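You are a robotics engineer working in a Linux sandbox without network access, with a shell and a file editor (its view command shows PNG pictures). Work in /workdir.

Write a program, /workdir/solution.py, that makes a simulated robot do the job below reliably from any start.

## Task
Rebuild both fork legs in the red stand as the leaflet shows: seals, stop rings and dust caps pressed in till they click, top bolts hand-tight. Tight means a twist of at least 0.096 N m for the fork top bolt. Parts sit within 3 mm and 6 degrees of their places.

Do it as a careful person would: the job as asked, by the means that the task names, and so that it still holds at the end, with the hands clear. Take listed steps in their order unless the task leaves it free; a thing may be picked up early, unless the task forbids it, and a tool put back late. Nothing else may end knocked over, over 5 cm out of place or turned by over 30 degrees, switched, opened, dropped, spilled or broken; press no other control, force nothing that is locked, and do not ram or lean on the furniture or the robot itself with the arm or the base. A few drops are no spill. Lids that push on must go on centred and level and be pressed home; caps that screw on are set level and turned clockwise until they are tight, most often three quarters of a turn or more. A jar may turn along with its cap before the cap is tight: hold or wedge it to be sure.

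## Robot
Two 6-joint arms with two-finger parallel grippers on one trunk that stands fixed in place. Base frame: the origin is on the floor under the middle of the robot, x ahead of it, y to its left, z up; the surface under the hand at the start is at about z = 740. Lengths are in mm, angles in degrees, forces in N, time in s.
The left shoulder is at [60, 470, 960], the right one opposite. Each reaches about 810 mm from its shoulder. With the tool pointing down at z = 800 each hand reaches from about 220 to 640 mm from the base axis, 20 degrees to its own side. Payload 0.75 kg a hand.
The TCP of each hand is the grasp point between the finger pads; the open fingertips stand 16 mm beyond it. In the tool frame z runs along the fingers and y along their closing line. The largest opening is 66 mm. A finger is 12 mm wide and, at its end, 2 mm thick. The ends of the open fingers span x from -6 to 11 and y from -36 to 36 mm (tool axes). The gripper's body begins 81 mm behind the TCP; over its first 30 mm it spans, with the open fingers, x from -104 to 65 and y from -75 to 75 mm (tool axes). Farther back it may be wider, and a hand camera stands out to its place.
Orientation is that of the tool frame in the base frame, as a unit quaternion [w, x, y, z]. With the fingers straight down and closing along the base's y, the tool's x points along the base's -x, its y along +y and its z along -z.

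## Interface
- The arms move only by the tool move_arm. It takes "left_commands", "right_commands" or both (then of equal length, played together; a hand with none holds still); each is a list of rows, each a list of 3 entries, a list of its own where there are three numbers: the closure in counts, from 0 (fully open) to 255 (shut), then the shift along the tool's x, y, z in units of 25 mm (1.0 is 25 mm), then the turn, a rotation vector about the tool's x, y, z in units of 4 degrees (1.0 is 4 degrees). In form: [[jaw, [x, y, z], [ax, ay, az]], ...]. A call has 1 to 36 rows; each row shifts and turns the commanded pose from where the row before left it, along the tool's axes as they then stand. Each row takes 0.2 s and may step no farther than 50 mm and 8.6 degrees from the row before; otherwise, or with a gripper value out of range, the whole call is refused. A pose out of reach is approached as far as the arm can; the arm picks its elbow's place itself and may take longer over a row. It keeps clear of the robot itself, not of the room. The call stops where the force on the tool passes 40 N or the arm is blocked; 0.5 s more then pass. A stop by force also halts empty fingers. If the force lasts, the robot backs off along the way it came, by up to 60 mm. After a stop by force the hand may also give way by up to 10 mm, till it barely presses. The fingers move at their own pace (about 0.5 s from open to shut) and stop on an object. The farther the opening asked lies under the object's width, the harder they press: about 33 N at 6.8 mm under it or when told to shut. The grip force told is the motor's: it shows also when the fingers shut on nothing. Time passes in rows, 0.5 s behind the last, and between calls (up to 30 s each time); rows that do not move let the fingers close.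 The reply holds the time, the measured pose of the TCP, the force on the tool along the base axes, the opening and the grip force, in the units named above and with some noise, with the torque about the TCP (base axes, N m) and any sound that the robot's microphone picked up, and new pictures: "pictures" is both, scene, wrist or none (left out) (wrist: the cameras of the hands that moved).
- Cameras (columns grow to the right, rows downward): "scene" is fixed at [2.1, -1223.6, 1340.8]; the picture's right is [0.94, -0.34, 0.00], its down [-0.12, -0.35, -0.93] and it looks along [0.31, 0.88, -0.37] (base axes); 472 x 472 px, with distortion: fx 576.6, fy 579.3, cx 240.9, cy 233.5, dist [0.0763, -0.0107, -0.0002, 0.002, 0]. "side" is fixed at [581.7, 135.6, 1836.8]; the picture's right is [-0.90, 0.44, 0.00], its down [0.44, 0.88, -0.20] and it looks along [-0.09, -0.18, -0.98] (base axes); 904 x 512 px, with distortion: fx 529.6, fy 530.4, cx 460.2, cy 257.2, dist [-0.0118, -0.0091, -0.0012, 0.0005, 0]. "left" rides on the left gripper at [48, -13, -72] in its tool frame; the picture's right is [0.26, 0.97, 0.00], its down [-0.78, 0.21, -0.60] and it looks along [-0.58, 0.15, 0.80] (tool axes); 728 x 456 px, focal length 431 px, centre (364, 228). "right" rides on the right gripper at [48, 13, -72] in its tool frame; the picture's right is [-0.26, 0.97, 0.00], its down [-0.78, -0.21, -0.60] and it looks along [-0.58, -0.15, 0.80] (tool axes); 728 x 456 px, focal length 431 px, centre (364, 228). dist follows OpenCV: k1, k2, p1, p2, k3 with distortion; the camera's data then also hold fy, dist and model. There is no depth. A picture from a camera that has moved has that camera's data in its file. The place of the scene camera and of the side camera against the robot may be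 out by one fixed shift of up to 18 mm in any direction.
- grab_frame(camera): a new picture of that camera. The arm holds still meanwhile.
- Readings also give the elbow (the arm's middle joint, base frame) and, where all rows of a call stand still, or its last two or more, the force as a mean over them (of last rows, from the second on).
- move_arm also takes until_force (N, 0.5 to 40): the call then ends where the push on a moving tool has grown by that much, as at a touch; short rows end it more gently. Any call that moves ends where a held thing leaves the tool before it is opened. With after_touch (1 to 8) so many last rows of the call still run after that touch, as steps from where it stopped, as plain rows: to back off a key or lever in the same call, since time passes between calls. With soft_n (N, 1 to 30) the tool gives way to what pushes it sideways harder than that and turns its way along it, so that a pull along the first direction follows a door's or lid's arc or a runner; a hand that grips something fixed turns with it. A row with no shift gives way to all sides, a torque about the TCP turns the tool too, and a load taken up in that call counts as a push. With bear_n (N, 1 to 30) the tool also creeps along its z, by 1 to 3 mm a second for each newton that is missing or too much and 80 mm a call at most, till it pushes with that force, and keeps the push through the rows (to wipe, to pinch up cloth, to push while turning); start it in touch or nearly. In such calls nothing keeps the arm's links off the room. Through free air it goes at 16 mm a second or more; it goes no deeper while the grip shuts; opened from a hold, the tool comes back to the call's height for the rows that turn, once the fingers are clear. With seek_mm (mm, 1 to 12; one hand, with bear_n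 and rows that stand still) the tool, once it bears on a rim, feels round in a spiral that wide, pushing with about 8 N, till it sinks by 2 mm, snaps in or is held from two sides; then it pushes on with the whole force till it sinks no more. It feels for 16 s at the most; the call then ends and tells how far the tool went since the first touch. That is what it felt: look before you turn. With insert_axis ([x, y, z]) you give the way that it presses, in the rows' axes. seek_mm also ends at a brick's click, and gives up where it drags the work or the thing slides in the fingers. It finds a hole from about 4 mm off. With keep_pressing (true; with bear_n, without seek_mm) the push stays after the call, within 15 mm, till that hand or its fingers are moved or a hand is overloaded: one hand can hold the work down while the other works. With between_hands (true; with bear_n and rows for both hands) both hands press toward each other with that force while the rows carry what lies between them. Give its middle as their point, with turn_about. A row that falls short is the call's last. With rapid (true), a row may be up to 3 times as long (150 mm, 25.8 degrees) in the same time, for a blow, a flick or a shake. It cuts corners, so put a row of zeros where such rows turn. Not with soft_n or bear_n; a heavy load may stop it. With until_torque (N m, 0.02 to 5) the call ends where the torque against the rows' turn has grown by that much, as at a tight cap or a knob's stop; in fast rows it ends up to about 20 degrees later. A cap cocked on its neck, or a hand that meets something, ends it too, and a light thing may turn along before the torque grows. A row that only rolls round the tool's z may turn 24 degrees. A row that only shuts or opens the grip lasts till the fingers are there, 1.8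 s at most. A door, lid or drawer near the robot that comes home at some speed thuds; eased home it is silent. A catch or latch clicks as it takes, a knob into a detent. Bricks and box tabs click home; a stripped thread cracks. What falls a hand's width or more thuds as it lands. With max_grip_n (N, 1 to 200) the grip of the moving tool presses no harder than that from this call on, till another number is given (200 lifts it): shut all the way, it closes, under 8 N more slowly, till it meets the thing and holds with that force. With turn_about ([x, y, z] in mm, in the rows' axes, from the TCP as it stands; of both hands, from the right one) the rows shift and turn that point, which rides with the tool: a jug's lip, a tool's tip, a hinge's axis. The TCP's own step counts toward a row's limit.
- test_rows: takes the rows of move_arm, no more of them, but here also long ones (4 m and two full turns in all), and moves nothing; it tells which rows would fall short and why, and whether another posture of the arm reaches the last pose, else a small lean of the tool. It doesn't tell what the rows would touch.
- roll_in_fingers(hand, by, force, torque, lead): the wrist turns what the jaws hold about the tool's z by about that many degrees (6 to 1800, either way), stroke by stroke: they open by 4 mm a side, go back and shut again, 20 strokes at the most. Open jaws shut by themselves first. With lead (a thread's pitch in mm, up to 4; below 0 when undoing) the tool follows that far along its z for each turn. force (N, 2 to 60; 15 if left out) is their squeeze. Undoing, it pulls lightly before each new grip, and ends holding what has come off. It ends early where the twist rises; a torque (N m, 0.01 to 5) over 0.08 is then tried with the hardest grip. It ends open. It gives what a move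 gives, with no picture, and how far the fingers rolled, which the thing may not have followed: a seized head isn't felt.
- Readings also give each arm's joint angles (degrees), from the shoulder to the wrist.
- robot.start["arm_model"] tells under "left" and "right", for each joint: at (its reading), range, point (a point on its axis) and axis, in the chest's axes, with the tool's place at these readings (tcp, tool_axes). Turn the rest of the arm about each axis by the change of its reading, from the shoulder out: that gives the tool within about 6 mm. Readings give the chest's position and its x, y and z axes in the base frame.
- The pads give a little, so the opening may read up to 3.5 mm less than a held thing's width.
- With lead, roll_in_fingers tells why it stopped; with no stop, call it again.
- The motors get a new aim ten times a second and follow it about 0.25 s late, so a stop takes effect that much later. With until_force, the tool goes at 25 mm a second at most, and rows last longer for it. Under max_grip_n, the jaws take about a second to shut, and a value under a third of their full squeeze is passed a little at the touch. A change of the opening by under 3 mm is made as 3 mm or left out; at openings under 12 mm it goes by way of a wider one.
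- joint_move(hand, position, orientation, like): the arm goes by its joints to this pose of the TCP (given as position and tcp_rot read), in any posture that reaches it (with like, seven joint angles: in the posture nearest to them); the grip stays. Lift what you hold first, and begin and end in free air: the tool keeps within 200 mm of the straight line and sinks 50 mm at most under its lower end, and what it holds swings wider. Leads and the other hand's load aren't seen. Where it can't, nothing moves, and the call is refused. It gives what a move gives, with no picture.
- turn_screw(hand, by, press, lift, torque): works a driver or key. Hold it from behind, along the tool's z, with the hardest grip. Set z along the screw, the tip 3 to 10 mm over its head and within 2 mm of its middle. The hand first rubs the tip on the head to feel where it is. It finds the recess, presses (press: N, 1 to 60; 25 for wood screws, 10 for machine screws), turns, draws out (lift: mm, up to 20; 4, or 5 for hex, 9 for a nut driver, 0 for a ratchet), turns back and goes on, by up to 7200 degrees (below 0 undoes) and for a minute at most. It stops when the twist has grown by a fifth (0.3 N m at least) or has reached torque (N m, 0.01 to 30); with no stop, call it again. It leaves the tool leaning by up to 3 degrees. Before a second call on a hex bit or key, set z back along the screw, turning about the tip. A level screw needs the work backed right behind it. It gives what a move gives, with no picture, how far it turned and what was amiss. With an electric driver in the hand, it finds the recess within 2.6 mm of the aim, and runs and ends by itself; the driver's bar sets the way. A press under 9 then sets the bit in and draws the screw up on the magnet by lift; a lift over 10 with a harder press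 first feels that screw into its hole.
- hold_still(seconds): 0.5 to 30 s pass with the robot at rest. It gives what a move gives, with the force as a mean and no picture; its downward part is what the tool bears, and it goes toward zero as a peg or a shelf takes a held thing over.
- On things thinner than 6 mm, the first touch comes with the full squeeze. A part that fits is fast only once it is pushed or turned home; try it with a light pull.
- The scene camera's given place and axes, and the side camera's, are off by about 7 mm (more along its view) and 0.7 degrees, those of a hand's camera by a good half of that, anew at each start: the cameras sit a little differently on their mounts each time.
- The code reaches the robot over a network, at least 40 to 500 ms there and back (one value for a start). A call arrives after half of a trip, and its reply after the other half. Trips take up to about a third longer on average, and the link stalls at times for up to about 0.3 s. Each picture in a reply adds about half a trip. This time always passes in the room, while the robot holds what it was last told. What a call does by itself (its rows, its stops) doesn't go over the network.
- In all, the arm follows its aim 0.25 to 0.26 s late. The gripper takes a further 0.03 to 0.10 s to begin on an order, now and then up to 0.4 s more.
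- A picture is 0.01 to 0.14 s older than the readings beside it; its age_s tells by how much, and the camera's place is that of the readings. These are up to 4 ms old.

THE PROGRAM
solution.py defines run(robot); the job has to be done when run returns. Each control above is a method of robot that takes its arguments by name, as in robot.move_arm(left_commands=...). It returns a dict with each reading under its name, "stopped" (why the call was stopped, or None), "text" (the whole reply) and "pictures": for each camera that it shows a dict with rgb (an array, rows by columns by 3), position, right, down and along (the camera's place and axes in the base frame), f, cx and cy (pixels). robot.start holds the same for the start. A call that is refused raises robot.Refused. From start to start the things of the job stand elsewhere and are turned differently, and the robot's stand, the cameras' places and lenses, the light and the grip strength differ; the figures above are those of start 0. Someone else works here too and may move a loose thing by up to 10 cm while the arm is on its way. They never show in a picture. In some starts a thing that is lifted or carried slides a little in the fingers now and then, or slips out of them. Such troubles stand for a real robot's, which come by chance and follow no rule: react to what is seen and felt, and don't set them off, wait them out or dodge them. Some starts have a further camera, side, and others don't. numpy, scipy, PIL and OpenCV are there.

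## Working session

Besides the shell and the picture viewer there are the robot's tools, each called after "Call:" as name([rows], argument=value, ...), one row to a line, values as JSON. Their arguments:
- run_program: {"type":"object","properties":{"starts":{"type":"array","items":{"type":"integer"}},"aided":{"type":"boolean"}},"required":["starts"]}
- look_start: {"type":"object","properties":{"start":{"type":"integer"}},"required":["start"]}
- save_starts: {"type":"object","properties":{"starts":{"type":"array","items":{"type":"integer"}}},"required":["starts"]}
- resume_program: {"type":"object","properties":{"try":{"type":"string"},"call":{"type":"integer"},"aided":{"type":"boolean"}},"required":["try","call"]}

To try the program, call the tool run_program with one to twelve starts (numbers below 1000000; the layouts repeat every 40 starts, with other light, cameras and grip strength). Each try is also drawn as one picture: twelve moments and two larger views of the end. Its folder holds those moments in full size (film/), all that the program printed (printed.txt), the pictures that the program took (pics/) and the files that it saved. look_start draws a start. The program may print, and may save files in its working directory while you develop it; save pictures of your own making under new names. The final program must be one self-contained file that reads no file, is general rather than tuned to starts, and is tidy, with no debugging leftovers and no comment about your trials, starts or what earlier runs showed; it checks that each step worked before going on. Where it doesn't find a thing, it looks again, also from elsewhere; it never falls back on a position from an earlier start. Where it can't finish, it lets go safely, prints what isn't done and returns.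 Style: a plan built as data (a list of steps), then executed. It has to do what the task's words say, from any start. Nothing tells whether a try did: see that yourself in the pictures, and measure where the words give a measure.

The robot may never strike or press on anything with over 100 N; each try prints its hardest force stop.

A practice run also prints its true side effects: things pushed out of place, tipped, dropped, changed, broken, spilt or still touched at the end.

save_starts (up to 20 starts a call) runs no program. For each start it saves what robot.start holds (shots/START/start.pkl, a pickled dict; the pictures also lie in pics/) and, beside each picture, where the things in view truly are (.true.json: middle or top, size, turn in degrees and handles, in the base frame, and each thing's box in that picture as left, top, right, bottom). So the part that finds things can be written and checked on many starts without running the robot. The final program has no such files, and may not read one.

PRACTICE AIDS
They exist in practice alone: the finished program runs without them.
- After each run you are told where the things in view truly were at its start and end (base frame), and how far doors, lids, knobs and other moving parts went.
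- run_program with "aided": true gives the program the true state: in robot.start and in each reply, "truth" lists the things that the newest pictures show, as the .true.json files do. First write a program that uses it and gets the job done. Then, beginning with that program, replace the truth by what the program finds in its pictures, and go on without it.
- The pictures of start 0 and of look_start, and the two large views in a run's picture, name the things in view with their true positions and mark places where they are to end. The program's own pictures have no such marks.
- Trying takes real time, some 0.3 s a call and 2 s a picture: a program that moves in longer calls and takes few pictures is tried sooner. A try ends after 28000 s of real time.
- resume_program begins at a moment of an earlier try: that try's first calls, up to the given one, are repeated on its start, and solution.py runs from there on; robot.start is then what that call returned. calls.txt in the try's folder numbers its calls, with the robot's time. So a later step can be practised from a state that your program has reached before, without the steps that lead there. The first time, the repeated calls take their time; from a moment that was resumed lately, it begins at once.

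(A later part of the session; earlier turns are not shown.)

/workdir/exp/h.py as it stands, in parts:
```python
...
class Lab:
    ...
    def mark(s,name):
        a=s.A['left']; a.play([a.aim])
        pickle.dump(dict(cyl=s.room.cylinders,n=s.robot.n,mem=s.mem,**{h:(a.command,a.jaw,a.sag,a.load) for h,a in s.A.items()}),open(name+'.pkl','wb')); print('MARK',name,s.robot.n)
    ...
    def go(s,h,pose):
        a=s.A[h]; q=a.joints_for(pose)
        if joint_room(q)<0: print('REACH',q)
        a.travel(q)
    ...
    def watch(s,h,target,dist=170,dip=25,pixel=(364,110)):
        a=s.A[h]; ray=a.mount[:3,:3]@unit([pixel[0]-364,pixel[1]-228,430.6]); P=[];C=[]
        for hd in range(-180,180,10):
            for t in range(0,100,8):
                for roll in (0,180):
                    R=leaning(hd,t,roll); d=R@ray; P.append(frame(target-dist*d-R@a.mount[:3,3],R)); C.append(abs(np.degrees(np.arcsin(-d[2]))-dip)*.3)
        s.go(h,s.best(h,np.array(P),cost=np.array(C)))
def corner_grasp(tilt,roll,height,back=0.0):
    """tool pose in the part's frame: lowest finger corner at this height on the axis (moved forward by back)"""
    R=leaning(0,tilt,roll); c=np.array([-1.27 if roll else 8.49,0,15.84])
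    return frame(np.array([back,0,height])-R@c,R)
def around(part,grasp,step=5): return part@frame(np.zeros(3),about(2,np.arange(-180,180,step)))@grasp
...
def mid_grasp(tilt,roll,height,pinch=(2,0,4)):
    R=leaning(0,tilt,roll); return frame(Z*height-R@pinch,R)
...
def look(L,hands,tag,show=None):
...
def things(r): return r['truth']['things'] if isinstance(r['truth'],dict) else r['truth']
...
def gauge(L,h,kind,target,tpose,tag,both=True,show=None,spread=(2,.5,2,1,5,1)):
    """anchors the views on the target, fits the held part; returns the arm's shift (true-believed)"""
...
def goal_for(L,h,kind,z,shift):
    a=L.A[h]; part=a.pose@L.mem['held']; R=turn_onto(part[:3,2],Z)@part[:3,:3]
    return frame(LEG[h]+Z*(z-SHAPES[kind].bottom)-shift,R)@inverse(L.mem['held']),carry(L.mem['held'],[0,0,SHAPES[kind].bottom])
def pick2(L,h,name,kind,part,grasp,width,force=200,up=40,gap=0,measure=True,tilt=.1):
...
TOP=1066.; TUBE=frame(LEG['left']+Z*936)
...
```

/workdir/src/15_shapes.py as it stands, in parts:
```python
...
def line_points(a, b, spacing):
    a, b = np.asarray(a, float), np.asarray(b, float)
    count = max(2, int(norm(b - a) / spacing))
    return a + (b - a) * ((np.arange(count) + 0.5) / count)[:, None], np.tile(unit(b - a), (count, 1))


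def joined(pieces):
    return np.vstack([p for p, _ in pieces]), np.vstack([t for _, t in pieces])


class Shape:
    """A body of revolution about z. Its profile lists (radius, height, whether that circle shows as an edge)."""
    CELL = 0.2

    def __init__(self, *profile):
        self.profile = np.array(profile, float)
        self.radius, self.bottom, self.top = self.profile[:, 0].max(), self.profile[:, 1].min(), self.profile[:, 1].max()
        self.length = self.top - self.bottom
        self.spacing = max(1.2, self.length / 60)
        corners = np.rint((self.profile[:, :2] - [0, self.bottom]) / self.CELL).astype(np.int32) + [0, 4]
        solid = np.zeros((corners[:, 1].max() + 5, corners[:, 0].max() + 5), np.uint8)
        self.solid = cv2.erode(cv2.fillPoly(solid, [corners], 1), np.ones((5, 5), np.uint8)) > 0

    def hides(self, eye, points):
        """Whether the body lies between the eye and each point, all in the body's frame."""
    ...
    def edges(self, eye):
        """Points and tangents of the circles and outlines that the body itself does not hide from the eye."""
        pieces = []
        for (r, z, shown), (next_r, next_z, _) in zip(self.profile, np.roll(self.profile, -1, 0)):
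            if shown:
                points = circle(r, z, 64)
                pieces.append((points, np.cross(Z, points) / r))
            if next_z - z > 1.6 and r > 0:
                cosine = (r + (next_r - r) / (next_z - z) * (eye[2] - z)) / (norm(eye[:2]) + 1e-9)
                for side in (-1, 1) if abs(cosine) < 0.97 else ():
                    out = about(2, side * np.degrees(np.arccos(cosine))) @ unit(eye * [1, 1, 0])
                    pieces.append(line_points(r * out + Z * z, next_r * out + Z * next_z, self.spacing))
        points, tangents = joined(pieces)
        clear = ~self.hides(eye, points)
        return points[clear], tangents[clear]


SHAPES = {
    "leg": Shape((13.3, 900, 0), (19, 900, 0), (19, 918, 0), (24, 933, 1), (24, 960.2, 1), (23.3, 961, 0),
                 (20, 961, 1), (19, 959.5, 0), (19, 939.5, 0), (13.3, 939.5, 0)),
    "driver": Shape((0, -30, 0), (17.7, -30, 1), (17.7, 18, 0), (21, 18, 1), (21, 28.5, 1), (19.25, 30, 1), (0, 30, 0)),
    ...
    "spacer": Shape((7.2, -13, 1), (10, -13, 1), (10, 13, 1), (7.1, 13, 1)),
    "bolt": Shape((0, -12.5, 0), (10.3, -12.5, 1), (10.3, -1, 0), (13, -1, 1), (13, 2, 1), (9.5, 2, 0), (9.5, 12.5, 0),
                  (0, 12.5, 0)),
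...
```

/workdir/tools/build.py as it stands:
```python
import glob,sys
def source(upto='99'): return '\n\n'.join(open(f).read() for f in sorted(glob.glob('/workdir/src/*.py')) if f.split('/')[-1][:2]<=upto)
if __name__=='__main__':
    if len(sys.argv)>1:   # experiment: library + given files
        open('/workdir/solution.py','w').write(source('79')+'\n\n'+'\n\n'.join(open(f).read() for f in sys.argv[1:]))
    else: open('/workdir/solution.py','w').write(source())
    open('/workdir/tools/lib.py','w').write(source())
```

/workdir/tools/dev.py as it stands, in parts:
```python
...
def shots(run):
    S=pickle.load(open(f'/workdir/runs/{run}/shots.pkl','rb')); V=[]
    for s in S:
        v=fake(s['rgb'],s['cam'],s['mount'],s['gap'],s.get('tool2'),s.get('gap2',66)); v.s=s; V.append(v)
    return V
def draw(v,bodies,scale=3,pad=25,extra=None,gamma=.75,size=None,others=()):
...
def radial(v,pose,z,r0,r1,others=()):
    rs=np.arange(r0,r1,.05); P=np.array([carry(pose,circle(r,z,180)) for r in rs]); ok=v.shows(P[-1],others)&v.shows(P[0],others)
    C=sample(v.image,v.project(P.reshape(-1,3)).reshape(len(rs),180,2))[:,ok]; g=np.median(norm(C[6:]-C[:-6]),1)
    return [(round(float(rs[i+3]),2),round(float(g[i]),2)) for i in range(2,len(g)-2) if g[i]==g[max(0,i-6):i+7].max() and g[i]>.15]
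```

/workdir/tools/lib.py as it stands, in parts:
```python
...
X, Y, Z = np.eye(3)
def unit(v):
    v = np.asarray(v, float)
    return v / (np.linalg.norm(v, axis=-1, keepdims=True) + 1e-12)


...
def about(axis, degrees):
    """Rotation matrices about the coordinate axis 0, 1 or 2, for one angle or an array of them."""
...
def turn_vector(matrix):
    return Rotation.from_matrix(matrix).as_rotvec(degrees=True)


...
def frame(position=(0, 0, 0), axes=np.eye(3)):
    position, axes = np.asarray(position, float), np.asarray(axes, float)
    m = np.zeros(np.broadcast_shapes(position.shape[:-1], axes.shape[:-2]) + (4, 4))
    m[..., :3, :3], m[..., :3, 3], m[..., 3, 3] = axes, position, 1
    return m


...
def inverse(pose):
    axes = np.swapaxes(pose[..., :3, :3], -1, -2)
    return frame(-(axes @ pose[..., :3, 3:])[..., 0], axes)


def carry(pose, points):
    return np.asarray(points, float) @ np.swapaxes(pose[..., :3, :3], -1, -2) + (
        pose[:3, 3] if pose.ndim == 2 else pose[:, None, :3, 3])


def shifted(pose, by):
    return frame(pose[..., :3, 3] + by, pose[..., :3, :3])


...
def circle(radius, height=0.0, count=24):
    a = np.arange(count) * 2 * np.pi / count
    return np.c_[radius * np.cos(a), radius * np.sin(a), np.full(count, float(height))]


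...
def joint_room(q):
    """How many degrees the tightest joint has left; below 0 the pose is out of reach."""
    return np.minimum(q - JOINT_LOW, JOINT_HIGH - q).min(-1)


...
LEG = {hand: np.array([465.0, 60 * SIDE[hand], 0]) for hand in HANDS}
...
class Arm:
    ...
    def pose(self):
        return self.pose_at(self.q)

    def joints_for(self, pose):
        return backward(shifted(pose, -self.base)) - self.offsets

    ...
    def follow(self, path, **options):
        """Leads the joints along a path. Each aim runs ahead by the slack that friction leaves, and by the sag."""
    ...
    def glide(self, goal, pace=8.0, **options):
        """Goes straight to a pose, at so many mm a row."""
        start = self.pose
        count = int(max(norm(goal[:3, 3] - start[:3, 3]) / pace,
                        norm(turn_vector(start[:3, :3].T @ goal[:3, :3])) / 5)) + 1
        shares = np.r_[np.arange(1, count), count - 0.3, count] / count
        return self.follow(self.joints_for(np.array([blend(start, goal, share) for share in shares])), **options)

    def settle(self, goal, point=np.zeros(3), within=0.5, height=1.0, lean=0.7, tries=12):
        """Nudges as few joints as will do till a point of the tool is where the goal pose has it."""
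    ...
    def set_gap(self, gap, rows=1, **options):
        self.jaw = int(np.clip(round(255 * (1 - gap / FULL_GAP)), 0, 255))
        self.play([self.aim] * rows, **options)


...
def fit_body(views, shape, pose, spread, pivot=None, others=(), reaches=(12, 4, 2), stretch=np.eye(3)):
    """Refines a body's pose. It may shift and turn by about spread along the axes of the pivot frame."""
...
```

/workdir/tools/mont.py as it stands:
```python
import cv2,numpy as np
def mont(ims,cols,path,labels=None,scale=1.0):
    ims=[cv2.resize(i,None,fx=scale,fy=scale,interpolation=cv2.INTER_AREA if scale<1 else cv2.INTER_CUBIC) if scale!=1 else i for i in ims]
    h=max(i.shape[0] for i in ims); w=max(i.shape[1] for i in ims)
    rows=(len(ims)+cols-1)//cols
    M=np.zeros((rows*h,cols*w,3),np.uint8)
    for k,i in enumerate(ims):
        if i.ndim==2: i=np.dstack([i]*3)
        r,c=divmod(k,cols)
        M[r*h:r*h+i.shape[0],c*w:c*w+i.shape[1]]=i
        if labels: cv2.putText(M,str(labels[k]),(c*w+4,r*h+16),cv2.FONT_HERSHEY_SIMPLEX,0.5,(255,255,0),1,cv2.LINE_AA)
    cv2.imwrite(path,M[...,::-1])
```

View /workdir/view/a.png

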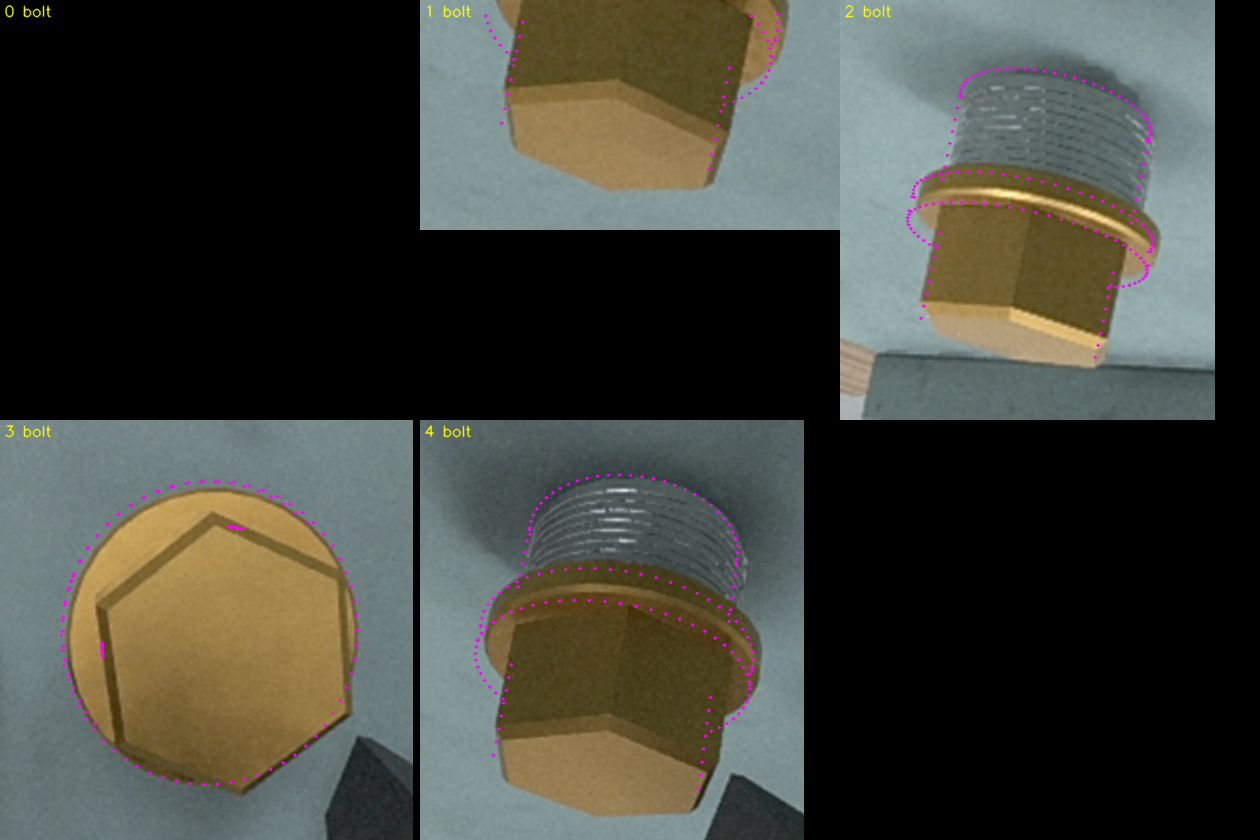

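```bash
cd /workdir; python3 - <<'E'
s=open('src/15_shapes.py').read()
s=s.replace('''            if next_z - z > 1.6 and r > 0:''','''            if next_z - z > 1.6 and r > 0 and z < self.round_up_to:''')
s=s.replace('''    CELL = 0.2

''','''    CELL = 0.2
    round_up_to = np.inf

''')
s=s.replace('''

SHAPES = {''','''

class HexHeaded(Shape):
    """A turned shape with a chamfered hexagon on top, one corner of it along x."""
    round_up_to, CORNER, CHAMFER, TOP_CORNER = 1.0, 10.97, 1.0, 10.0

    def edges(self, eye):
        foot, shoulder = circle(self.CORNER, 1.5, 6), circle(self.CORNER, self.top - self.CHAMFER, 6)
        top = circle(self.TOP_CORNER, self.top, 6)
        facing = ((eye - foot) * (foot + np.roll(foot, -1, 0)) * [1, 1, 0]).sum(1) > 0
        lines = [(top[k - 1], top[k]) for k in range(6)] + [(shoulder[k - 1], shoulder[k]) for k in range(6)]
        lines += [(foot[k - 1], foot[k]) for k in range(6) if facing[k - 1]]
        lines += [(foot[k], shoulder[k]) for k in range(6) if facing[k] or facing[k - 1]]
        points, tangents = joined([line_points(a, b, self.spacing) for a, b in lines])
        clear = ~self.hides(eye, points)
        return joined([super().edges(eye), (points[clear], tangents[clear])])


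SHAPES = {''')
i=s.index('    "bolt": Shape(')
s=s[:i]+'''    "bolt": HexHeaded((0, -12.5, 0), (10.3, -12.5, 1), (10.3, -1.5, 0), (13, -1.5, 1), (13, 0.8, 1), (12.3, 1.5, 0),
                      (9.9, 1.5, 0), (9.9, 11.5, 0), (9.0, 12.5, 0), (0, 12.5, 0)),
}
'''
open('src/15_shapes.py','w').write(s)
E
cat > /tmp/t.py <<'E'
exec(open('/workdir/tools/dev.py').read())
V=shots('033_start0')[2:]; S=SHAPES['bolt']; out=[];P=[]
for v in V:
    best=max((fit_body([v],S,frame([442,270,761.5],about(2,y)),[2,2,.1,.1,.1,10],reaches=(12,4,2)) for y in (0,20,40)),key=lambda r:r[1])
    Q=best[0]; print(Q[:3,3],turn_vector(Q[:3,:3]),best[1:]); P.append(Q); out.append(draw(v,[(S,Q)],size=430))
print(radial(V[1],P[1],0.8,11.3,14.5))
mont(out,3,'/workdir/view/a.png')
E
OMP_NUM_THREADS=1 timeout 100 python3 /tmp/t.py
```

```text
[440.85 269.85 761.35] [-0.02 -0.02 50.79] (np.float64(0.7364341085271318), 190)
[441.18 270.68 761.41] [ 0.01  0.02 50.26] (np.float64(0.5757575757575758), 133)
[441.13 269.96 761.49] [-0.01  0.02 50.58] (np.float64(0.6414342629482072), 161)
[(11.55, 0.24), (12.9, 2.19)]
```

View /workdir/view/a.png

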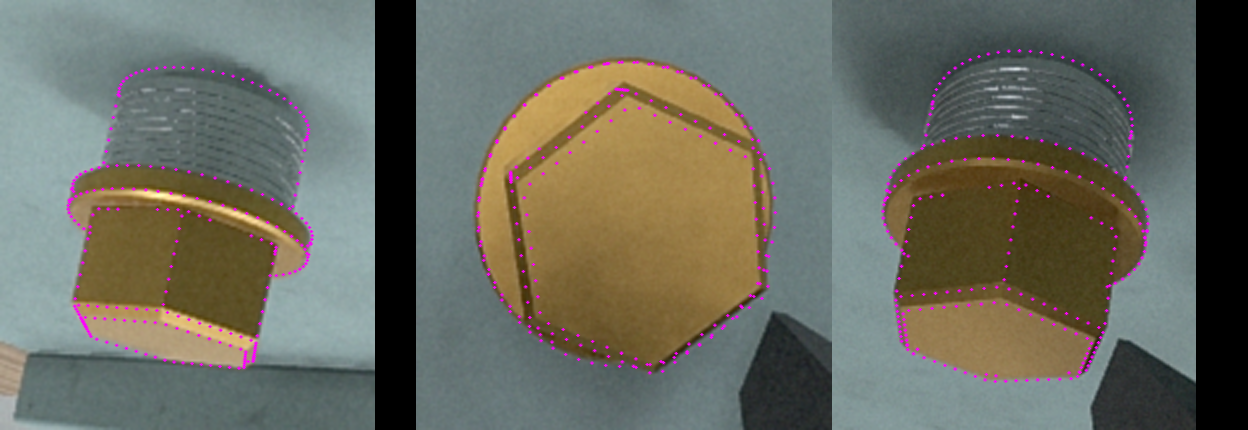

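```bash
cd /workdir; cat > /tmp/t.py <<'E'
exec(open('/workdir/tools/dev.py').read())
V=shots('033_start0')[2:]
def make(p):
    S=HexHeaded((0,-12.5,0),(p[0],-12.5,1),(p[1],-11.7,0),(p[1],p[2],0),(p[3],p[2],1),(p[3],p[4],1),(12.3,1.5,0),(9.9,1.5,0),(9.9,11.5,0),(9,12.5,0),(0,12.5,0)); S.CORNER,S.CHAMFER,S.TOP_CORNER=p[5:8]; return S
P=[frame([441.1,270,761.5],about(2,50.5))]*3
def score(p):
    R=[fit_body([v],make(p),Q,[2,2,.3,.1,.1,3],reaches=(3,2)) for v,Q in zip(V,P)]; return sum(r[2] for r in R),[r[0] for r in R]
p=np.array([10,10.3,-1.5,13,.8,11.1,1,10.2]); b,P=score(p)
for it in range(3):
    for i in range(8):
        for d in (-.3,.3,-.12,.12):
            q=p.copy(); q[i]+=d; s,Q=score(q)
            if s>b+1: b,p,P=s,q,Q
    print(b,p,[Q[:3,3] for Q in P])
E
OMP_NUM_THREADS=1 timeout 300 python3 /tmp/t.py
cat > exp/e18.py <<'E'
def state(L,tag):
    r=L.A['left'].reply; print('  ',tag,[(t['name'].split()[-1],t['centre'],t['tilt'],t['yaw']) for t in things(r) if t['centre'][2]>900 and t['name'].split()[-1] in('bolt','tube')],r['left_finger_gap'],r['left_torque'])
def run(robot):
    L=Lab(robot,'/workdir/runs/033_start0/bolt_seen.pkl'); a=L.A['left']; h='left'; S=SHAPES['bolt']
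    part=frame([441.1,270.1,761.5],about(2,50.5)); g=corner_grasp(55,0,3,1)
    global around
    old=around; around=lambda p,g,step=5: old(p,g,60)
    pick2(L,h,'left bolt','bolt',part,g,19,up=60,tilt=.3); around=old
    C=around(frame(LEG[h]+Z*(TOP+18)),g); q=a.joints_for(C); print([(5*i-180,int(r)) for i,r in enumerate(joint_room(q)) if r>0])
    T=frame(LEG[h]+Z*(TOP+18),about(2,-15))@g
    L.go(h,shifted(T,Z*20)); L.watch('right',LEG[h]+Z*TOP,140,15,(380,120)); a.settle(T,np.array([0,0,10.]),1,1.5)
    for k in range(2):
        s=gauge(L,h,'bolt','top',TUBE,'bolt over',show='bolt'); T,tip=goal_for(L,h,'bolt',TOP+2,s); a.settle(T,tip,.4,1.)
    L.mem['T']=T; L.mem['s']=s; L.mark('bolt_over')
    for d in (4,8,12,16):
        a.glide(shifted(T,-Z*d),2); look(L,[h,'right'],'in'); state(L,carry(a.pose,tip)+s)
    L.mark('bolt_in')
E
python3 tools/build.py exp/h.py exp/e18.py
```

```text
672 [ 9.58 10.42 -1.2  13.    0.92 11.22  1.   10.32] [array([441.5 , 270.43, 760.96]), array([441.52, 270.41, 761.25]), array([441.36, 270.24, 761.09])]
672 [ 9.58 10.42 -1.2  13.    0.92 11.22  1.   10.32] [array([441.5 , 270.43, 760.96]), array([441.52, 270.41, 761.25]), array([441.36, 270.24, 761.09])]
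672 [ 9.58 10.42 -1.2  13.    0.92 11.22  1.   10.32] [array([441.5 , 270.43, 760.96]), array([441.52, 270.41, 761.25]), array([441.36, 270.24, 761.09])]
```

Call:
resume_program(try="033_start0", call=565, aided=true)

```text
start 0: the program ran to its end; ended at 1576 s after 35 calls; force stops 0; side effects: fork plug is still touched; picture: runs/034_start0/film.png
truly, at the start (base frame, mm): backing washer middle [327.0, 135.0, 764.0], turned -90.0 degrees; chrome fork tube middle [564.0, 225.0, 768.0], turned 0.0 degrees; damper rod middle [394.0, 180.0, 761.0], turned 0.0 degrees; short fork spring middle [504.0, 200.0, 764.0], turned 0.0 degrees; spring spacer middle [312.0, 63.0, 762.0], turned -65.0 degrees; backing washer middle [327.0, -135.0, 764.0], turned -90.0 degrees; chrome fork tube middle [564.0, -225.0, 768.0], turned -180.0 degrees; damper rod middle [394.0, -180.0, 761.0], turned 180.0 degrees; short fork spring middle [504.0, -200.0, 764.0], turned 180.0 degrees; spring spacer middle [389.0, -430.0, 753.0], turned 122.0 degrees; fork oil seal middle [499.0, 313.0, 754.0], turned -107.0 degrees; wire stop ring middle [327.0, 270.0, 764.0], turned -90.0 degrees; fork dust cap middle [281.0, 209.0, 754.0], turned 61.0 degrees; fork top bolt middle [442.0, 270.0, 761.0], turned -159.0 degrees; fork oil seal middle [277.0, -294.0, 750.0], turned -59.0 degrees; wire stop ring middle [327.0, -270.0, 764.0], turned -90.0 degrees
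truly, at the end (base frame, mm): chrome fork tube middle [465.0, 60.0, 936.0], turned 124.0 degrees; short fork spring middle [465.0, 61.0, 966.0], turned 163.0 degrees; spring spacer middle [465.0, 60.0, 1039.0], turned -72.0 degrees; backing washer middle [327.0, -135.0, 764.0], turned -90.0 degrees; chrome fork tube middle [564.0, -225.0, 768.0], turned 180.0 degrees; damper rod middle [394.0, -180.0, 761.0], turned 180.0 degrees; short fork spring middle [504.0, -200.0, 764.0], turned 180.0 degrees; spring spacer middle [389.0, -430.0, 753.0], turned 122.0 degrees; fork dust cap middle [465.0, 60.0, 964.0], turned 117.0 degrees; fork top bolt middle [465.0, 60.0, 1072.0], turned -46.0 degrees; fork oil seal middle [277.0, -294.0, 750.0], turned -59.0 degrees; wire stop ring middle [327.0, -270.0, 764.0], turned -90.0 degrees; fork dust cap middle [305.0, -439.0, 749.0], turned -173.0 degrees; fork top bolt middle [440.0, -202.0, 761.0], turned 87.0 degrees; fork stand middle [465.0, 0.0, 855.0], turned -90.0 degrees; seal driver middle [336.0, -7.0, 780.0], turned -90.0 degrees
  best 0 [ -8.28  52.32  79.54 -43.5   87.09 142.23] clear 16.1
   found [2.44 1.8  0.08] 0.87 109
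left bolt settled True [-0.07 -0.39  0.45]
  gap 21.0 33.4
[(-115, 8), (-110, 22), (-105, 31), (-100, 36), (-95, 39), (-90, 42), (-85, 45), (-80, 41), (-75, 36), (-70, 31), (-65, 26), (-60, 22), (-55, 19), (-50, 17), (-45, 16), (-40, 17), (-35, 19), (-30, 22), (-25, 26), (-20, 31), (-15, 36), (-10, 42), (-5, 45), (0, 42), (5, 39), (10, 36), (15, 31), (20, 22), (25, 7)]
  3 bolt over [('bolt', [466.0, 60.0, 1082.0], 0, -45.0)]
   anchor [0.11 0.93 0.07] 0.58 64
   anchor [ 0.31 -0.6  -0.09] 0.66 101
   part moved [ 1.78 -0.04 -0.6 ] share 0.64 259 tip [ 465.92   59.14 1069.75] axis [ 0.72 -0.05 57.3 ]
  5 bolt over [('bolt', [465.0, 60.0, 1081.0], 0, -45.0)]
   anchor [0.42 1.11 0.18] 0.61 65
   anchor [ 0.03 -0.71 -0.19] 0.73 103
   part moved [ 0.2  -0.03 -0.  ] share 0.67 276 tip [ 464.93   59.77 1068.14] axis [ 0.37  0.07 57.3 ]
MARK bolt_over 591
   [ 464.49   60.57 1062.63] [('tube', [465.0, 61.0, 936.0], 0, 124.0), ('bolt', [464.0, 61.0, 1075.0], 0, -45.0)] 21.0 [-0.14, -0.27, -0.31]
   [ 464.81   59.14 1060.41] [('tube', [465.0, 60.0, 936.0], 0, 124.0), ('bolt', [465.0, 60.0, 1073.0], 0, -45.0)] 21.0 [0.02, -0.1, -0.04]
   [ 465.56   59.65 1059.  ] [('tube', [465.0, 60.0, 936.0], 0, 124.0), ('bolt', [465.0, 61.0, 1072.0], 0, -45.0)] 21.0 [0.1, -0.13, 0.02]
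   [ 465.25   59.5  1058.94] [('tube', [465.0, 60.0, 936.0], 0, 124.0), ('bolt', [465.0, 60.0, 1072.0], 0, -46.0)] 21.0 [-0.13, -0.31, -0.21]
MARK bolt_in 600
```

```bash
cd /workdir; python3 - <<'E'
s=open('src/15_shapes.py').read()
i=s.index('    "bolt": HexHeaded(')
s=s[:i]+'''    "bolt": HexHeaded((0, -12.5, 0), (9.6, -12.5, 1), (10.42, -11.7, 0), (10.42, -1.2, 0), (13, -1.2, 1), (13, 0.9, 1),
                      (12.3, 1.5, 0), (9.9, 1.5, 0), (9.9, 11.5, 0), (9.0, 12.5, 0), (0, 12.5, 0)),
}
'''
s=s.replace("1.0, 10.97, 1.0, 10.0","1.0, 11.2, 1.0, 10.3")
open('src/15_shapes.py','w').write(s)
E
cat > exp/e19.py <<'E'
def state(L,tag):
    r=L.A['left'].reply; print('  ',tag,[(t['centre'],t['yaw']) for t in things(r) if t['centre'][2]>900 and t['name'].split()[-1] in('bolt','tube')],r['left_finger_gap'],r['left_torque'][2],r['left_contact_force'][2])
def run(robot):
    L=Lab(robot,'/workdir/runs/034_start0/bolt_in.pkl'); a=L.A['left']; h='left'; s=L.mem['s']
    g=corner_grasp(55,0,3,1); a.load=np.zeros((0,4))
    def at(hd,z): return frame(LEG[h]+Z*z-s,about(2,hd))@g
    z=1071.
    for k in range(14):
        keep=a.sag.copy(),a.slack.copy()
        st=a.follow(a.joints_for(np.array([at(hd,z-2) for hd in np.arange(-20,-76,-5)])),until_torque=.15); a.sag,a.slack=keep
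        look(L,[h],'turned'); state(L,'%d hd %.0f'%(k,np.degrees(np.arctan2(a.pose[1,2],a.pose[0,2]))))
        z=[t['centre'][2] for t in things(a.reply) if 'bolt' in t['name'] and t['centre'][2]>900][0]
        a.set_gap(32,1); hd0=np.degrees(np.arctan2(a.pose[1,2],a.pose[0,2]))
        a.follow(a.joints_for(np.array([at(hd,z+1) for hd in np.linspace(hd0,-15,9)[1:]]))); a.settle(at(-15,z+.5),carry(inverse(g),Z*7),1,1.2,2,3)
        if k in(3,6,9): L.mark('s%d'%k)
        a.set_gap(0,2)
E
python3 tools/build.py exp/h.py exp/e19.py
```

```text
(no output)
```

Call:
resume_program(try="034_start0", call=600, aided=true)

```text
start 0: the program ran to its end; ended at 1787 s after 80 calls; force stops 0; side effects: fork plug is still touched; picture: runs/035_start0/film.png
truly, at the start (base frame, mm): backing washer middle [327.0, 135.0, 764.0], turned -90.0 degrees; chrome fork tube middle [564.0, 225.0, 768.0], turned 0.0 degrees; damper rod middle [394.0, 180.0, 761.0], turned 0.0 degrees; short fork spring middle [504.0, 200.0, 764.0], turned 0.0 degrees; spring spacer middle [312.0, 63.0, 762.0], turned -65.0 degrees; backing washer middle [327.0, -135.0, 764.0], turned -90.0 degrees; chrome fork tube middle [564.0, -225.0, 768.0], turned -180.0 degrees; damper rod middle [394.0, -180.0, 761.0], turned 180.0 degrees; short fork spring middle [504.0, -200.0, 764.0], turned 180.0 degrees; spring spacer middle [389.0, -430.0, 753.0], turned 122.0 degrees; fork oil seal middle [499.0, 313.0, 754.0], turned -107.0 degrees; wire stop ring middle [327.0, 270.0, 764.0], turned -90.0 degrees; fork dust cap middle [281.0, 209.0, 754.0], turned 61.0 degrees; fork top bolt middle [442.0, 270.0, 761.0], turned -159.0 degrees; fork oil seal middle [277.0, -294.0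, 750.0], turned -59.0 degrees; wire stop ring middle [327.0, -270.0, 764.0], turned -90.0 degrees
truly, at the end (base frame, mm): chrome fork tube middle [465.0, 61.0, 936.0], turned 36.0 degrees; short fork spring middle [465.0, 61.0, 966.0], turned 163.0 degrees; spring spacer middle [465.0, 61.0, 1039.0], turned -72.0 degrees; backing washer middle [327.0, -135.0, 764.0], turned -90.0 degrees; chrome fork tube middle [564.0, -225.0, 768.0], turned 180.0 degrees; damper rod middle [394.0, -180.0, 761.0], turned 180.0 degrees; short fork spring middle [504.0, -200.0, 764.0], turned 180.0 degrees; spring spacer middle [389.0, -430.0, 753.0], turned 122.0 degrees; fork dust cap middle [465.0, 61.0, 964.0], turned 117.0 degrees; fork top bolt middle [465.0, 61.0, 1070.0], turned -134.0 degrees; fork oil seal middle [276.0, -294.0, 750.0], turned -59.0 degrees; wire stop ring middle [327.0, -270.0, 764.0], turned -90.0 degrees; fork dust cap middle [305.0, -439.0, 749.0], turned -173.0 degrees; fork top bolt middle [440.0, -202.0, 761.0], turned 87.0 degrees; fork stand middle [465.0, 1.0, 855.0], turned -90.0 degrees; seal driver middle [336.0, -7.0, 780.0], turned -90.0 degrees
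   0 hd -75 [([465.0, 61.0, 936.0], 120.0), ([465.0, 61.0, 1071.0], -105.0)] 21.0 0.3 -4.6
   1 hd -74 [([465.0, 61.0, 936.0], 113.0), ([465.0, 61.0, 1071.0], -165.0)] 21.0 0.25 -0.1
   2 hd -75 [([465.0, 61.0, 936.0], 100.0), ([465.0, 61.0, 1071.0], 135.0)] 21.0 0.24 0.3
   3 hd -74 [([465.0, 61.0, 936.0], 97.0), ([464.0, 62.0, 1071.0], 76.0)] 21.0 0.06 0.3
MARK s3 624
   4 hd -74 [([465.0, 61.0, 936.0], 90.0), ([465.0, 61.0, 1071.0], 17.0)] 21.0 -0.29 5.1
   5 hd -74 [([465.0, 61.0, 936.0], 79.0), ([465.0, 61.0, 1071.0], -42.0)] 21.0 -0.1 0.1
   6 hd -74 [([465.0, 61.0, 936.0], 72.0), ([464.0, 62.0, 1071.0], -101.0)] 21.0 0.3 -0.1
MARK s6 641
   7 hd -75 [([465.0, 61.0, 936.0], 66.0), ([465.0, 61.0, 1070.0], -160.0)] 20.8 0.15 -0.2
   8 hd -74 [([465.0, 61.0, 936.0], 64.0), ([466.0, 61.0, 1070.0], 141.0)] 20.8 0.06 0.1
   9 hd -74 [([465.0, 61.0, 936.0], 60.0), ([465.0, 62.0, 1070.0], 83.0)] 20.8 0.05 -0.3
MARK s9 658
   10 hd -74 [([465.0, 61.0, 936.0], 51.0), ([465.0, 62.0, 1070.0], 25.0)] 20.7 0.29 -0.1
   11 hd -75 [([465.0, 61.0, 936.0], 44.0), ([466.0, 61.0, 1070.0], -33.0)] 20.6 -0.06 0.5
   12 hd -74 [([465.0, 61.0, 936.0], 42.0), ([466.0, 61.0, 1070.0], -75.0)] 18.3 0.22 -0.3
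   13 hd -74 [([465.0, 61.0, 936.0], 36.0), ([466.0, 62.0, 1070.0], -134.0)] 18.3 0.16 0.4
```

```bash
cd /workdir; cat > exp/e20.py <<'E'
def state(L,tag):
    r=L.A['left'].reply; print('  ',tag,[(t['centre'][2],t['yaw']) for t in things(r) if t['centre'][2]>900 and t['name'].split()[-1] in('bolt','tube')],r['left_finger_gap'],r['left_torque'][2],r['left_contact_force'][2])
def run(robot):
    L=Lab(robot,'/workdir/runs/035_start0/s9.pkl'); a=L.A['left']; h='left'; s=L.mem['s']
    g=corner_grasp(55,0,3,1); a.load=np.zeros((0,4))
    def at(hd,z): return frame(LEG[h]+Z*z-s,about(2,hd))@g
    z=1070.
    for k in range(12):
        hd0=np.degrees(np.arctan2(a.pose[1,2],a.pose[0,2]))
        a.follow(a.joints_for(np.array([at(hd,z+1) for hd in np.linspace(hd0,10,16)[1:]]))); a.settle(at(10,z+.5),carry(inverse(g),Z*7),1,1.2,2,3)
        if k in(2,4,6,8,11): L.mark('s%d'%k)
        a.set_gap(0,2)
        keep=a.sag.copy(),a.slack.copy()
        st=a.follow(a.joints_for(np.array([at(hd,z-1) for hd in np.linspace(10,-95,16)[1:]])),until_torque=.15); a.sag,a.slack=keep
        look(L,[h],'turned'); state(L,'%d hd %.0f'%(k,np.degrees(np.arctan2(a.pose[1,2],a.pose[0,2]))))
        z=[t['centre'][2] for t in things(a.reply) if 'bolt' in t['name'] and t['centre'][2]>900][0]
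        a.set_gap(32,1)
E
python3 tools/build.py exp/h.py exp/e20.py
```

```text
(no output)
```

Call:
resume_program(try="035_start0", call=658, aided=true)

```text
start 0: the program ran to its end; ended at 1944 s after 74 calls; force stops 0; side effects: none; picture: runs/036_start0/film.png
truly, at the start (base frame, mm): backing washer middle [327.0, 135.0, 764.0], turned -90.0 degrees; chrome fork tube middle [564.0, 225.0, 768.0], turned 0.0 degrees; damper rod middle [394.0, 180.0, 761.0], turned 0.0 degrees; short fork spring middle [504.0, 200.0, 764.0], turned 0.0 degrees; spring spacer middle [312.0, 63.0, 762.0], turned -65.0 degrees; backing washer middle [327.0, -135.0, 764.0], turned -90.0 degrees; chrome fork tube middle [564.0, -225.0, 768.0], turned -180.0 degrees; damper rod middle [394.0, -180.0, 761.0], turned 180.0 degrees; short fork spring middle [504.0, -200.0, 764.0], turned 180.0 degrees; spring spacer middle [389.0, -430.0, 753.0], turned 122.0 degrees; fork oil seal middle [499.0, 313.0, 754.0], turned -107.0 degrees; wire stop ring middle [327.0, 270.0, 764.0], turned -90.0 degrees; fork dust cap middle [281.0, 209.0, 754.0], turned 61.0 degrees; fork top bolt middle [442.0, 270.0, 761.0], turned -159.0 degrees; fork oil seal middle [277.0, -294.0, 750.0], turned -59.0 degrees; wire stop ring middle [327.0, -270.0, 764.0], turned -90.0 degrees
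truly, at the end (base frame, mm): chrome fork tube middle [465.0, 61.0, 936.0], turned -57.0 degrees; backing washer middle [327.0, -134.0, 764.0], turned -90.0 degrees; chrome fork tube middle [564.0, -224.0, 768.0], turned 180.0 degrees; damper rod middle [394.0, -179.0, 761.0], turned 180.0 degrees; short fork spring middle [504.0, -199.0, 764.0], turned 180.0 degrees; spring spacer middle [389.0, -430.0, 753.0], turned 122.0 degrees; fork dust cap middle [465.0, 61.0, 964.0], turned 117.0 degrees; fork top bolt middle [465.0, 61.0, 1068.0], turned 145.0 degrees; fork oil seal middle [276.0, -294.0, 750.0], turned -59.0 degrees; wire stop ring middle [327.0, -269.0, 764.0], turned -90.0 degrees; fork dust cap middle [305.0, -439.0, 749.0], turned -173.0 degrees; fork top bolt middle [440.0, -201.0, 761.0], turned 87.0 degrees; fork stand middle [465.0, 1.0, 855.0], turned -90.0 degrees; seal driver middle [336.0, -6.0, 780.0], turned -90.0 degrees; fork job board middle [445.0, 1.0, 754.0], turned -90.0 degrees
   0 hd -94 [(936.0, 47.0), (1070.0, -35.0)] 18.3 0.28 0.1
   1 hd -94 [(936.0, 28.0), (1070.0, -154.0)] 18.3 -0.23 -0.6
MARK s2 673
   2 hd -95 [(936.0, 11.0), (1069.0, 86.0)] 18.4 0.2 -0.7
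   3 hd -94 [(936.0, 2.0), (1069.0, -34.0)] 18.3 0.27 -0.9
MARK s4 685
   4 hd -94 [(936.0, -8.0), (1069.0, -153.0)] 18.4 -0.33 5.1
   5 hd -94 [(936.0, -24.0), (1068.0, 86.0)] 18.3 -0.17 2.0
MARK s6 698
   6 hd -95 [(936.0, -47.0), (1068.0, -33.0)] 18.4 0.09 3.5
   7 hd -95 [(936.0, -54.0), (1068.0, -155.0)] 18.3 0.26 -0.2
MARK s8 711
   8 hd -95 [(936.0, -127.0), (1068.0, 86.0)] 18.3 -0.38 7.0
   9 hd -94 [(936.0, 136.0), (1068.0, -21.0)] 19.9 0.32 0.1
   10 hd -94 [(936.0, 32.0), (1068.0, -125.0)] 21.0 -0.33 7.7
MARK s11 728
   11 hd -94 [(936.0, -57.0), (1068.0, 145.0)] 18.3 0.3 -0.9
```

```bash
cd /workdir
cat > exp/e21.py <<'E'
def state(L,tag):
    r=L.A['left'].reply; print('  ',tag,[(t['centre'][2],t['yaw']) for t in things(r) if t['centre'][2]>900 and t['name'].split()[-1] in('bolt','tube')],r['left_finger_gap'],r['left_grasp_force'],r['left_torque'][2],r['right_torque'][2],r['right_finger_gap'])
def run(robot):
    L=Lab(robot,'/workdir/runs/036_start0/s11.pkl'); a=L.A['left']; b=L.A['right']; h='left'; s=L.mem['s']
    g=corner_grasp(55,0,3,1); a.load=np.zeros((0,4))
    def at(hd,z): return frame(LEG[h]+Z*z-s,about(2,hd))@g
    def head(): return np.degrees(np.arctan2(a.pose[1,2],a.pose[0,2]))
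    def swing(to,z,step=7,**k):
        keep=a.sag.copy(),a.slack.copy(); st=a.follow(a.joints_for(np.array([at(hd,z) for hd in np.linspace(head(),to,int(abs(to-head())/step)+2)[1:]])),**k)
        if k: a.sag,a.slack=keep
    z=1068; swing(-35,z+1); a.settle(at(-35,z+.5),carry(inverse(g),Z*7),1,1.2,2,3)
    T=frame(LEG[h]+Z*1005,about(2,55))@mid_grasp(72,0,0,(2,0,6)); print(b.joints_for(T)); b.jaw=int(255*(1-46/66))
    L.go('right',shifted(T,-50*unit(T[:3,2]*[1,1,0]))); b.glide(T); b.settle(T,np.array([2,0,6.]),1,2,2,4); b.set_gap(0,2,max_grip_n=200)
    look(L,[h,'right'],'held'); state(L,'held'); L.mark('held')
    for F,tq in ((8,.1),(8,.3),(15,.1),(15,.2),(15,.5),(200,.2),(200,.4),(200,.7),(200,1.5)):
        a.set_gap(0,2,max_grip_n=F); swing(-65,z,1.5,until_torque=tq); t=a.reply['left_torque'][2]; look(L,[h],'turned'); state(L,'F%d tq%.2f hd %.1f %.2f'%(F,tq,head(),t))
        a.set_gap(32,1); swing(-35,z+1); a.settle(at(-35,z+.5),carry(inverse(g),Z*7),1,1.2,2,3)
E
python3 tools/build.py exp/h.py exp/e21.py
```

```text
(no output)
```

Call:
resume_program(try="036_start0", call=728, aided=true)

```text
start 0: the program ran to its end; ended at 2092 s after 59 calls; force stops 0; side effects: fork tube is still touched; picture: runs/037_start0/film.png
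truly, at the start (base frame, mm): backing washer middle [327.0, 135.0, 764.0], turned -90.0 degrees; chrome fork tube middle [564.0, 225.0, 768.0], turned 0.0 degrees; damper rod middle [394.0, 180.0, 761.0], turned 0.0 degrees; short fork spring middle [504.0, 200.0, 764.0], turned 0.0 degrees; spring spacer middle [312.0, 63.0, 762.0], turned -65.0 degrees; backing washer middle [327.0, -135.0, 764.0], turned -90.0 degrees; chrome fork tube middle [564.0, -225.0, 768.0], turned -180.0 degrees; damper rod middle [394.0, -180.0, 761.0], turned 180.0 degrees; short fork spring middle [504.0, -200.0, 764.0], turned 180.0 degrees; spring spacer middle [389.0, -430.0, 753.0], turned 122.0 degrees; fork oil seal middle [499.0, 313.0, 754.0], turned -107.0 degrees; wire stop ring middle [327.0, 270.0, 764.0], turned -90.0 degrees; fork dust cap middle [281.0, 209.0, 754.0], turned 61.0 degrees; fork top bolt middle [442.0, 270.0, 761.0], turned -159.0 degrees; fork oil seal middle [277.0, -294.0, 750.0], turned -59.0 degrees; wire stop ring middle [327.0, -270.0, 764.0], turned -90.0 degrees
truly, at the end (base frame, mm): chrome fork tube middle [465.0, 61.0, 936.0], turned 28.0 degrees; backing washer middle [327.0, -135.0, 764.0], turned -90.0 degrees; chrome fork tube middle [564.0, -225.0, 768.0], turned 180.0 degrees; damper rod middle [394.0, -180.0, 761.0], turned 180.0 degrees; short fork spring middle [504.0, -200.0, 764.0], turned 180.0 degrees; spring spacer middle [389.0, -430.0, 753.0], turned 122.0 degrees; fork dust cap middle [465.0, 61.0, 964.0], turned 117.0 degrees; fork top bolt middle [466.0, 61.0, 1068.0], turned -141.0 degrees; fork oil seal middle [276.0, -294.0, 750.0], turned -59.0 degrees; wire stop ring middle [327.0, -270.0, 764.0], turned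 -90.0 degrees; fork dust cap middle [305.0, -439.0, 749.0], turned -173.0 degrees; fork top bolt middle [440.0, -202.0, 761.0], turned 87.0 degrees; fork stand middle [465.0, 1.0, 855.0], turned -90.0 degrees; seal driver middle [337.0, -7.0, 780.0], turned -90.0 degrees; fork job board middle [445.0, 0.0, 754.0], turned -90.0 degrees
[  50.83   29.83   83.93  149.2     9.24 -151.27]
   held [(936.0, 33.0), (1068.0, -124.0)] 31.9 0.0 0.09 0.1 25.5
MARK held 737
   F8 tq0.10 hd -64.4 0.19 [(936.0, 33.0), (1068.0, -124.0)] 19.1 6.5 0.19 0.02 25.5
   F8 tq0.30 hd -64.9 0.07 [(936.0, 33.0), (1068.0, -124.0)] 19.1 6.7 0.14 0.07 25.5
   > 750 stopped in row 3 (left hand): the torque grew by the amount asked; the commanded pose is now the measured one
   F15 tq0.10 hd -36.4 -0.20 [(936.0, 33.0), (1068.0, -124.0)] 21.4 12.8 -0.2 -0.12 25.5
   F15 tq0.20 hd -64.7 0.38 [(936.0, 33.0), (1068.0, -124.0)] 18.8 16.0 0.32 -0.13 25.5
   F15 tq0.50 hd -64.9 -0.09 [(936.0, 33.0), (1068.0, -124.0)] 18.8 12.5 -0.21 -0.04 25.5
   F200 tq0.20 hd -64.7 0.00 [(936.0, 33.0), (1068.0, -128.0)] 18.4 32.7 0.01 0.08 25.5
   F200 tq0.40 hd -64.7 0.06 [(936.0, 33.0), (1068.0, -136.0)] 19.6 33.2 -0.24 0.03 25.5
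   F200 tq0.70 hd -64.6 0.24 [(936.0, 30.0), (1068.0, -138.0)] 19.9 33.4 0.23 -0.03 25.6
   F200 tq1.50 hd -64.6 0.01 [(936.0, 28.0), (1068.0, -140.0)] 20.2 32.9 0.08 0.09 25.6
```

```bash
cd /workdir; cat > exp/e22.py <<'E'
def state(L,tag):
    r=L.A['left'].reply; Y=[t['yaw'] for t in things(r) if t['centre'][2]>900 and t['name'].split()[-1] in('bolt','tube')]; print('  ',tag,Y,'rel',(Y[1]-Y[0])%360,r['left_finger_gap'],r['left_grasp_force'],r['left_torque'][2],r['right_torque'][2],r['right_finger_gap'],r['right_grasp_force']); return Y[1]
def run(robot):
    L=Lab(robot,'/workdir/runs/037_start0/held.pkl'); a=L.A['left']; b=L.A['right']; h='left'; s=L.mem['s']
    g=corner_grasp(55,0,3,1); a.load=np.zeros((0,4))
    def at(hd,z): return frame(LEG[h]+Z*z-s,about(2,hd))@g
    def head(): return np.degrees(np.arctan2(a.pose[1,2],a.pose[0,2]))
    def swing(to,z,step=7,**k):
        keep=a.sag.copy(),a.slack.copy(); st=a.follow(a.joints_for(np.array([at(hd,z) for hd in np.linspace(head(),to,int(abs(to-head())/step)+2)[1:]])),**k)
        if k: a.sag,a.slack=keep
    z=1068; y=-124
    for F,tq,step in ((8,.1,1.5),(15,.1,1.5),(15,.15,1.5),(200,.1,1.5),(200,.15,1.5),(200,.2,1.5),(200,.3,1.5),(200,.4,4),(200,.6,8),(200,1.5,8)):
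        hd=(y+75)%60-75
        swing(hd,z+1); a.settle(at(hd,z+.5),carry(inverse(g),Z*7),1,1.2,2,3)
        a.set_gap(0,3,max_grip_n=F); g0=a.gap; swing(hd-30,z,step,until_torque=tq); t=a.reply['left_torque'][2]; look(L,[h],'turned'); y=state(L,'F%d tq%.2f gap %.1f hd %.0f->%.1f %.2f'%(F,tq,g0,hd,head(),t))
        a.set_gap(32,1)
    look(L,[h,'right'],'end'); L.mark('tight')
E
python3 tools/build.py exp/h.py exp/e22.py
```

```text
(no output)
```

Call:
resume_program(try="037_start0", call=737, aided=true)

```text
start 0: the program ran to its end; ended at 2131 s after 73 calls; force stops 0; side effects: fork tube is still touched; picture: runs/038_start0/film.png
truly, at the start (base frame, mm): backing washer middle [327.0, 135.0, 764.0], turned -90.0 degrees; chrome fork tube middle [564.0, 225.0, 768.0], turned 0.0 degrees; damper rod middle [394.0, 180.0, 761.0], turned 0.0 degrees; short fork spring middle [504.0, 200.0, 764.0], turned 0.0 degrees; spring spacer middle [312.0, 63.0, 762.0], turned -65.0 degrees; backing washer middle [327.0, -135.0, 764.0], turned -90.0 degrees; chrome fork tube middle [564.0, -225.0, 768.0], turned -180.0 degrees; damper rod middle [394.0, -180.0, 761.0], turned 180.0 degrees; short fork spring middle [504.0, -200.0, 764.0], turned 180.0 degrees; spring spacer middle [389.0, -430.0, 753.0], turned 122.0 degrees; fork oil seal middle [499.0, 313.0, 754.0], turned -107.0 degrees; wire stop ring middle [327.0, 270.0, 764.0], turned -90.0 degrees; fork dust cap middle [281.0, 209.0, 754.0], turned 61.0 degrees; fork top bolt middle [442.0, 270.0, 761.0], turned -159.0 degrees; fork oil seal middle [277.0, -294.0, 750.0], turned -59.0 degrees; wire stop ring middle [327.0, -270.0, 764.0], turned -90.0 degrees
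truly, at the end (base frame, mm): chrome fork tube middle [466.0, 61.0, 936.0], turned -106.0 degrees; backing washer middle [327.0, -134.0, 764.0], turned -90.0 degrees; chrome fork tube middle [564.0, -224.0, 768.0], turned 180.0 degrees; damper rod middle [394.0, -179.0, 761.0], turned 180.0 degrees; short fork spring middle [504.0, -199.0, 764.0], turned 180.0 degrees; spring spacer middle [389.0, -430.0, 753.0], turned 122.0 degrees; fork dust cap middle [465.0, 61.0, 964.0], turned 117.0 degrees; fork top bolt middle [466.0, 61.0, 1068.0], turned 85.0 degrees; fork oil seal middle [276.0, -294.0, 750.0], turned -59.0 degrees; wire stop ring middle [327.0, -269.0, 764.0], turned -90.0 degrees; fork dust cap middle [305.0, -439.0, 749.0], turned -173.0 degrees; fork top bolt middle [440.0, -201.0, 761.0], turned 87.0 degrees; fork stand middle [465.0, 1.0, 855.0], turned -90.0 degrees; seal driver middle [337.0, -6.0, 780.0], turned -90.0 degrees; fork job board middle [445.0, 1.0, 754.0], turned -90.0 degrees
   F8 tq0.10 gap 19.1 hd -64->-94.1 0.07 [33.0, -128.0] rel 199.0 21.4 10.4 0.06 -0.03 25.5 32.8
   > 751 stopped in row 3 (left hand): the torque grew by the amount asked; the commanded pose is now the measured one
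   F15 tq0.10 gap 18.8 hd -68->-69.1 -0.33 [33.0, -128.0] rel 199.0 18.8 13.0 -0.38 0.19 25.5 33.4
   F15 tq0.15 gap 18.8 hd -68->-97.7 0.43 [30.0, -139.0] rel 191.0 20.7 17.0 0.33 -0.13 25.6 33.4
   > 766 stopped in row 3 (left hand): the torque grew by the amount asked; the commanded pose is now the measured one
   F200 tq0.10 gap 18.3 hd -19->-18.9 -0.43 [30.0, -139.0] rel 191.0 18.3 32.8 -0.29 0.29 25.6 32.5
   F200 tq0.15 gap 18.3 hd -19->-49.1 0.17 [3.0, -166.0] rel 191.0 18.4 32.4 0.22 -0.15 25.5 32.7
   > 778 stopped in row 4 (left hand): the torque grew by the amount asked; the commanded pose is now the measured one
   F200 tq0.20 gap 18.3 hd -46->-48.0 -0.19 [2.0, -167.0] rel 191.0 18.3 32.7 -0.14 0.16 25.5 33.6
   F200 tq0.30 gap 18.3 hd -47->-77.1 0.23 [-26.0, 166.0] rel 192.0 18.4 33.0 0.07 -0.23 25.3 32.9
   F200 tq0.40 gap 18.3 hd -74->-103.5 0.53 [-52.0, 139.0] rel 191.0 18.4 32.7 0.56 -0.27 25.3 33.5
   F200 tq0.60 gap 18.3 hd -41->-70.7 0.48 [-79.0, 112.0] rel 191.0 18.4 32.7 0.31 -0.26 25.3 33.4
   F200 tq1.50 gap 18.3 hd -68->-97.8 0.63 [-106.0, 85.0] rel 191.0 18.4 33.1 0.6 -0.29 25.3 33.4
MARK tight 810
```

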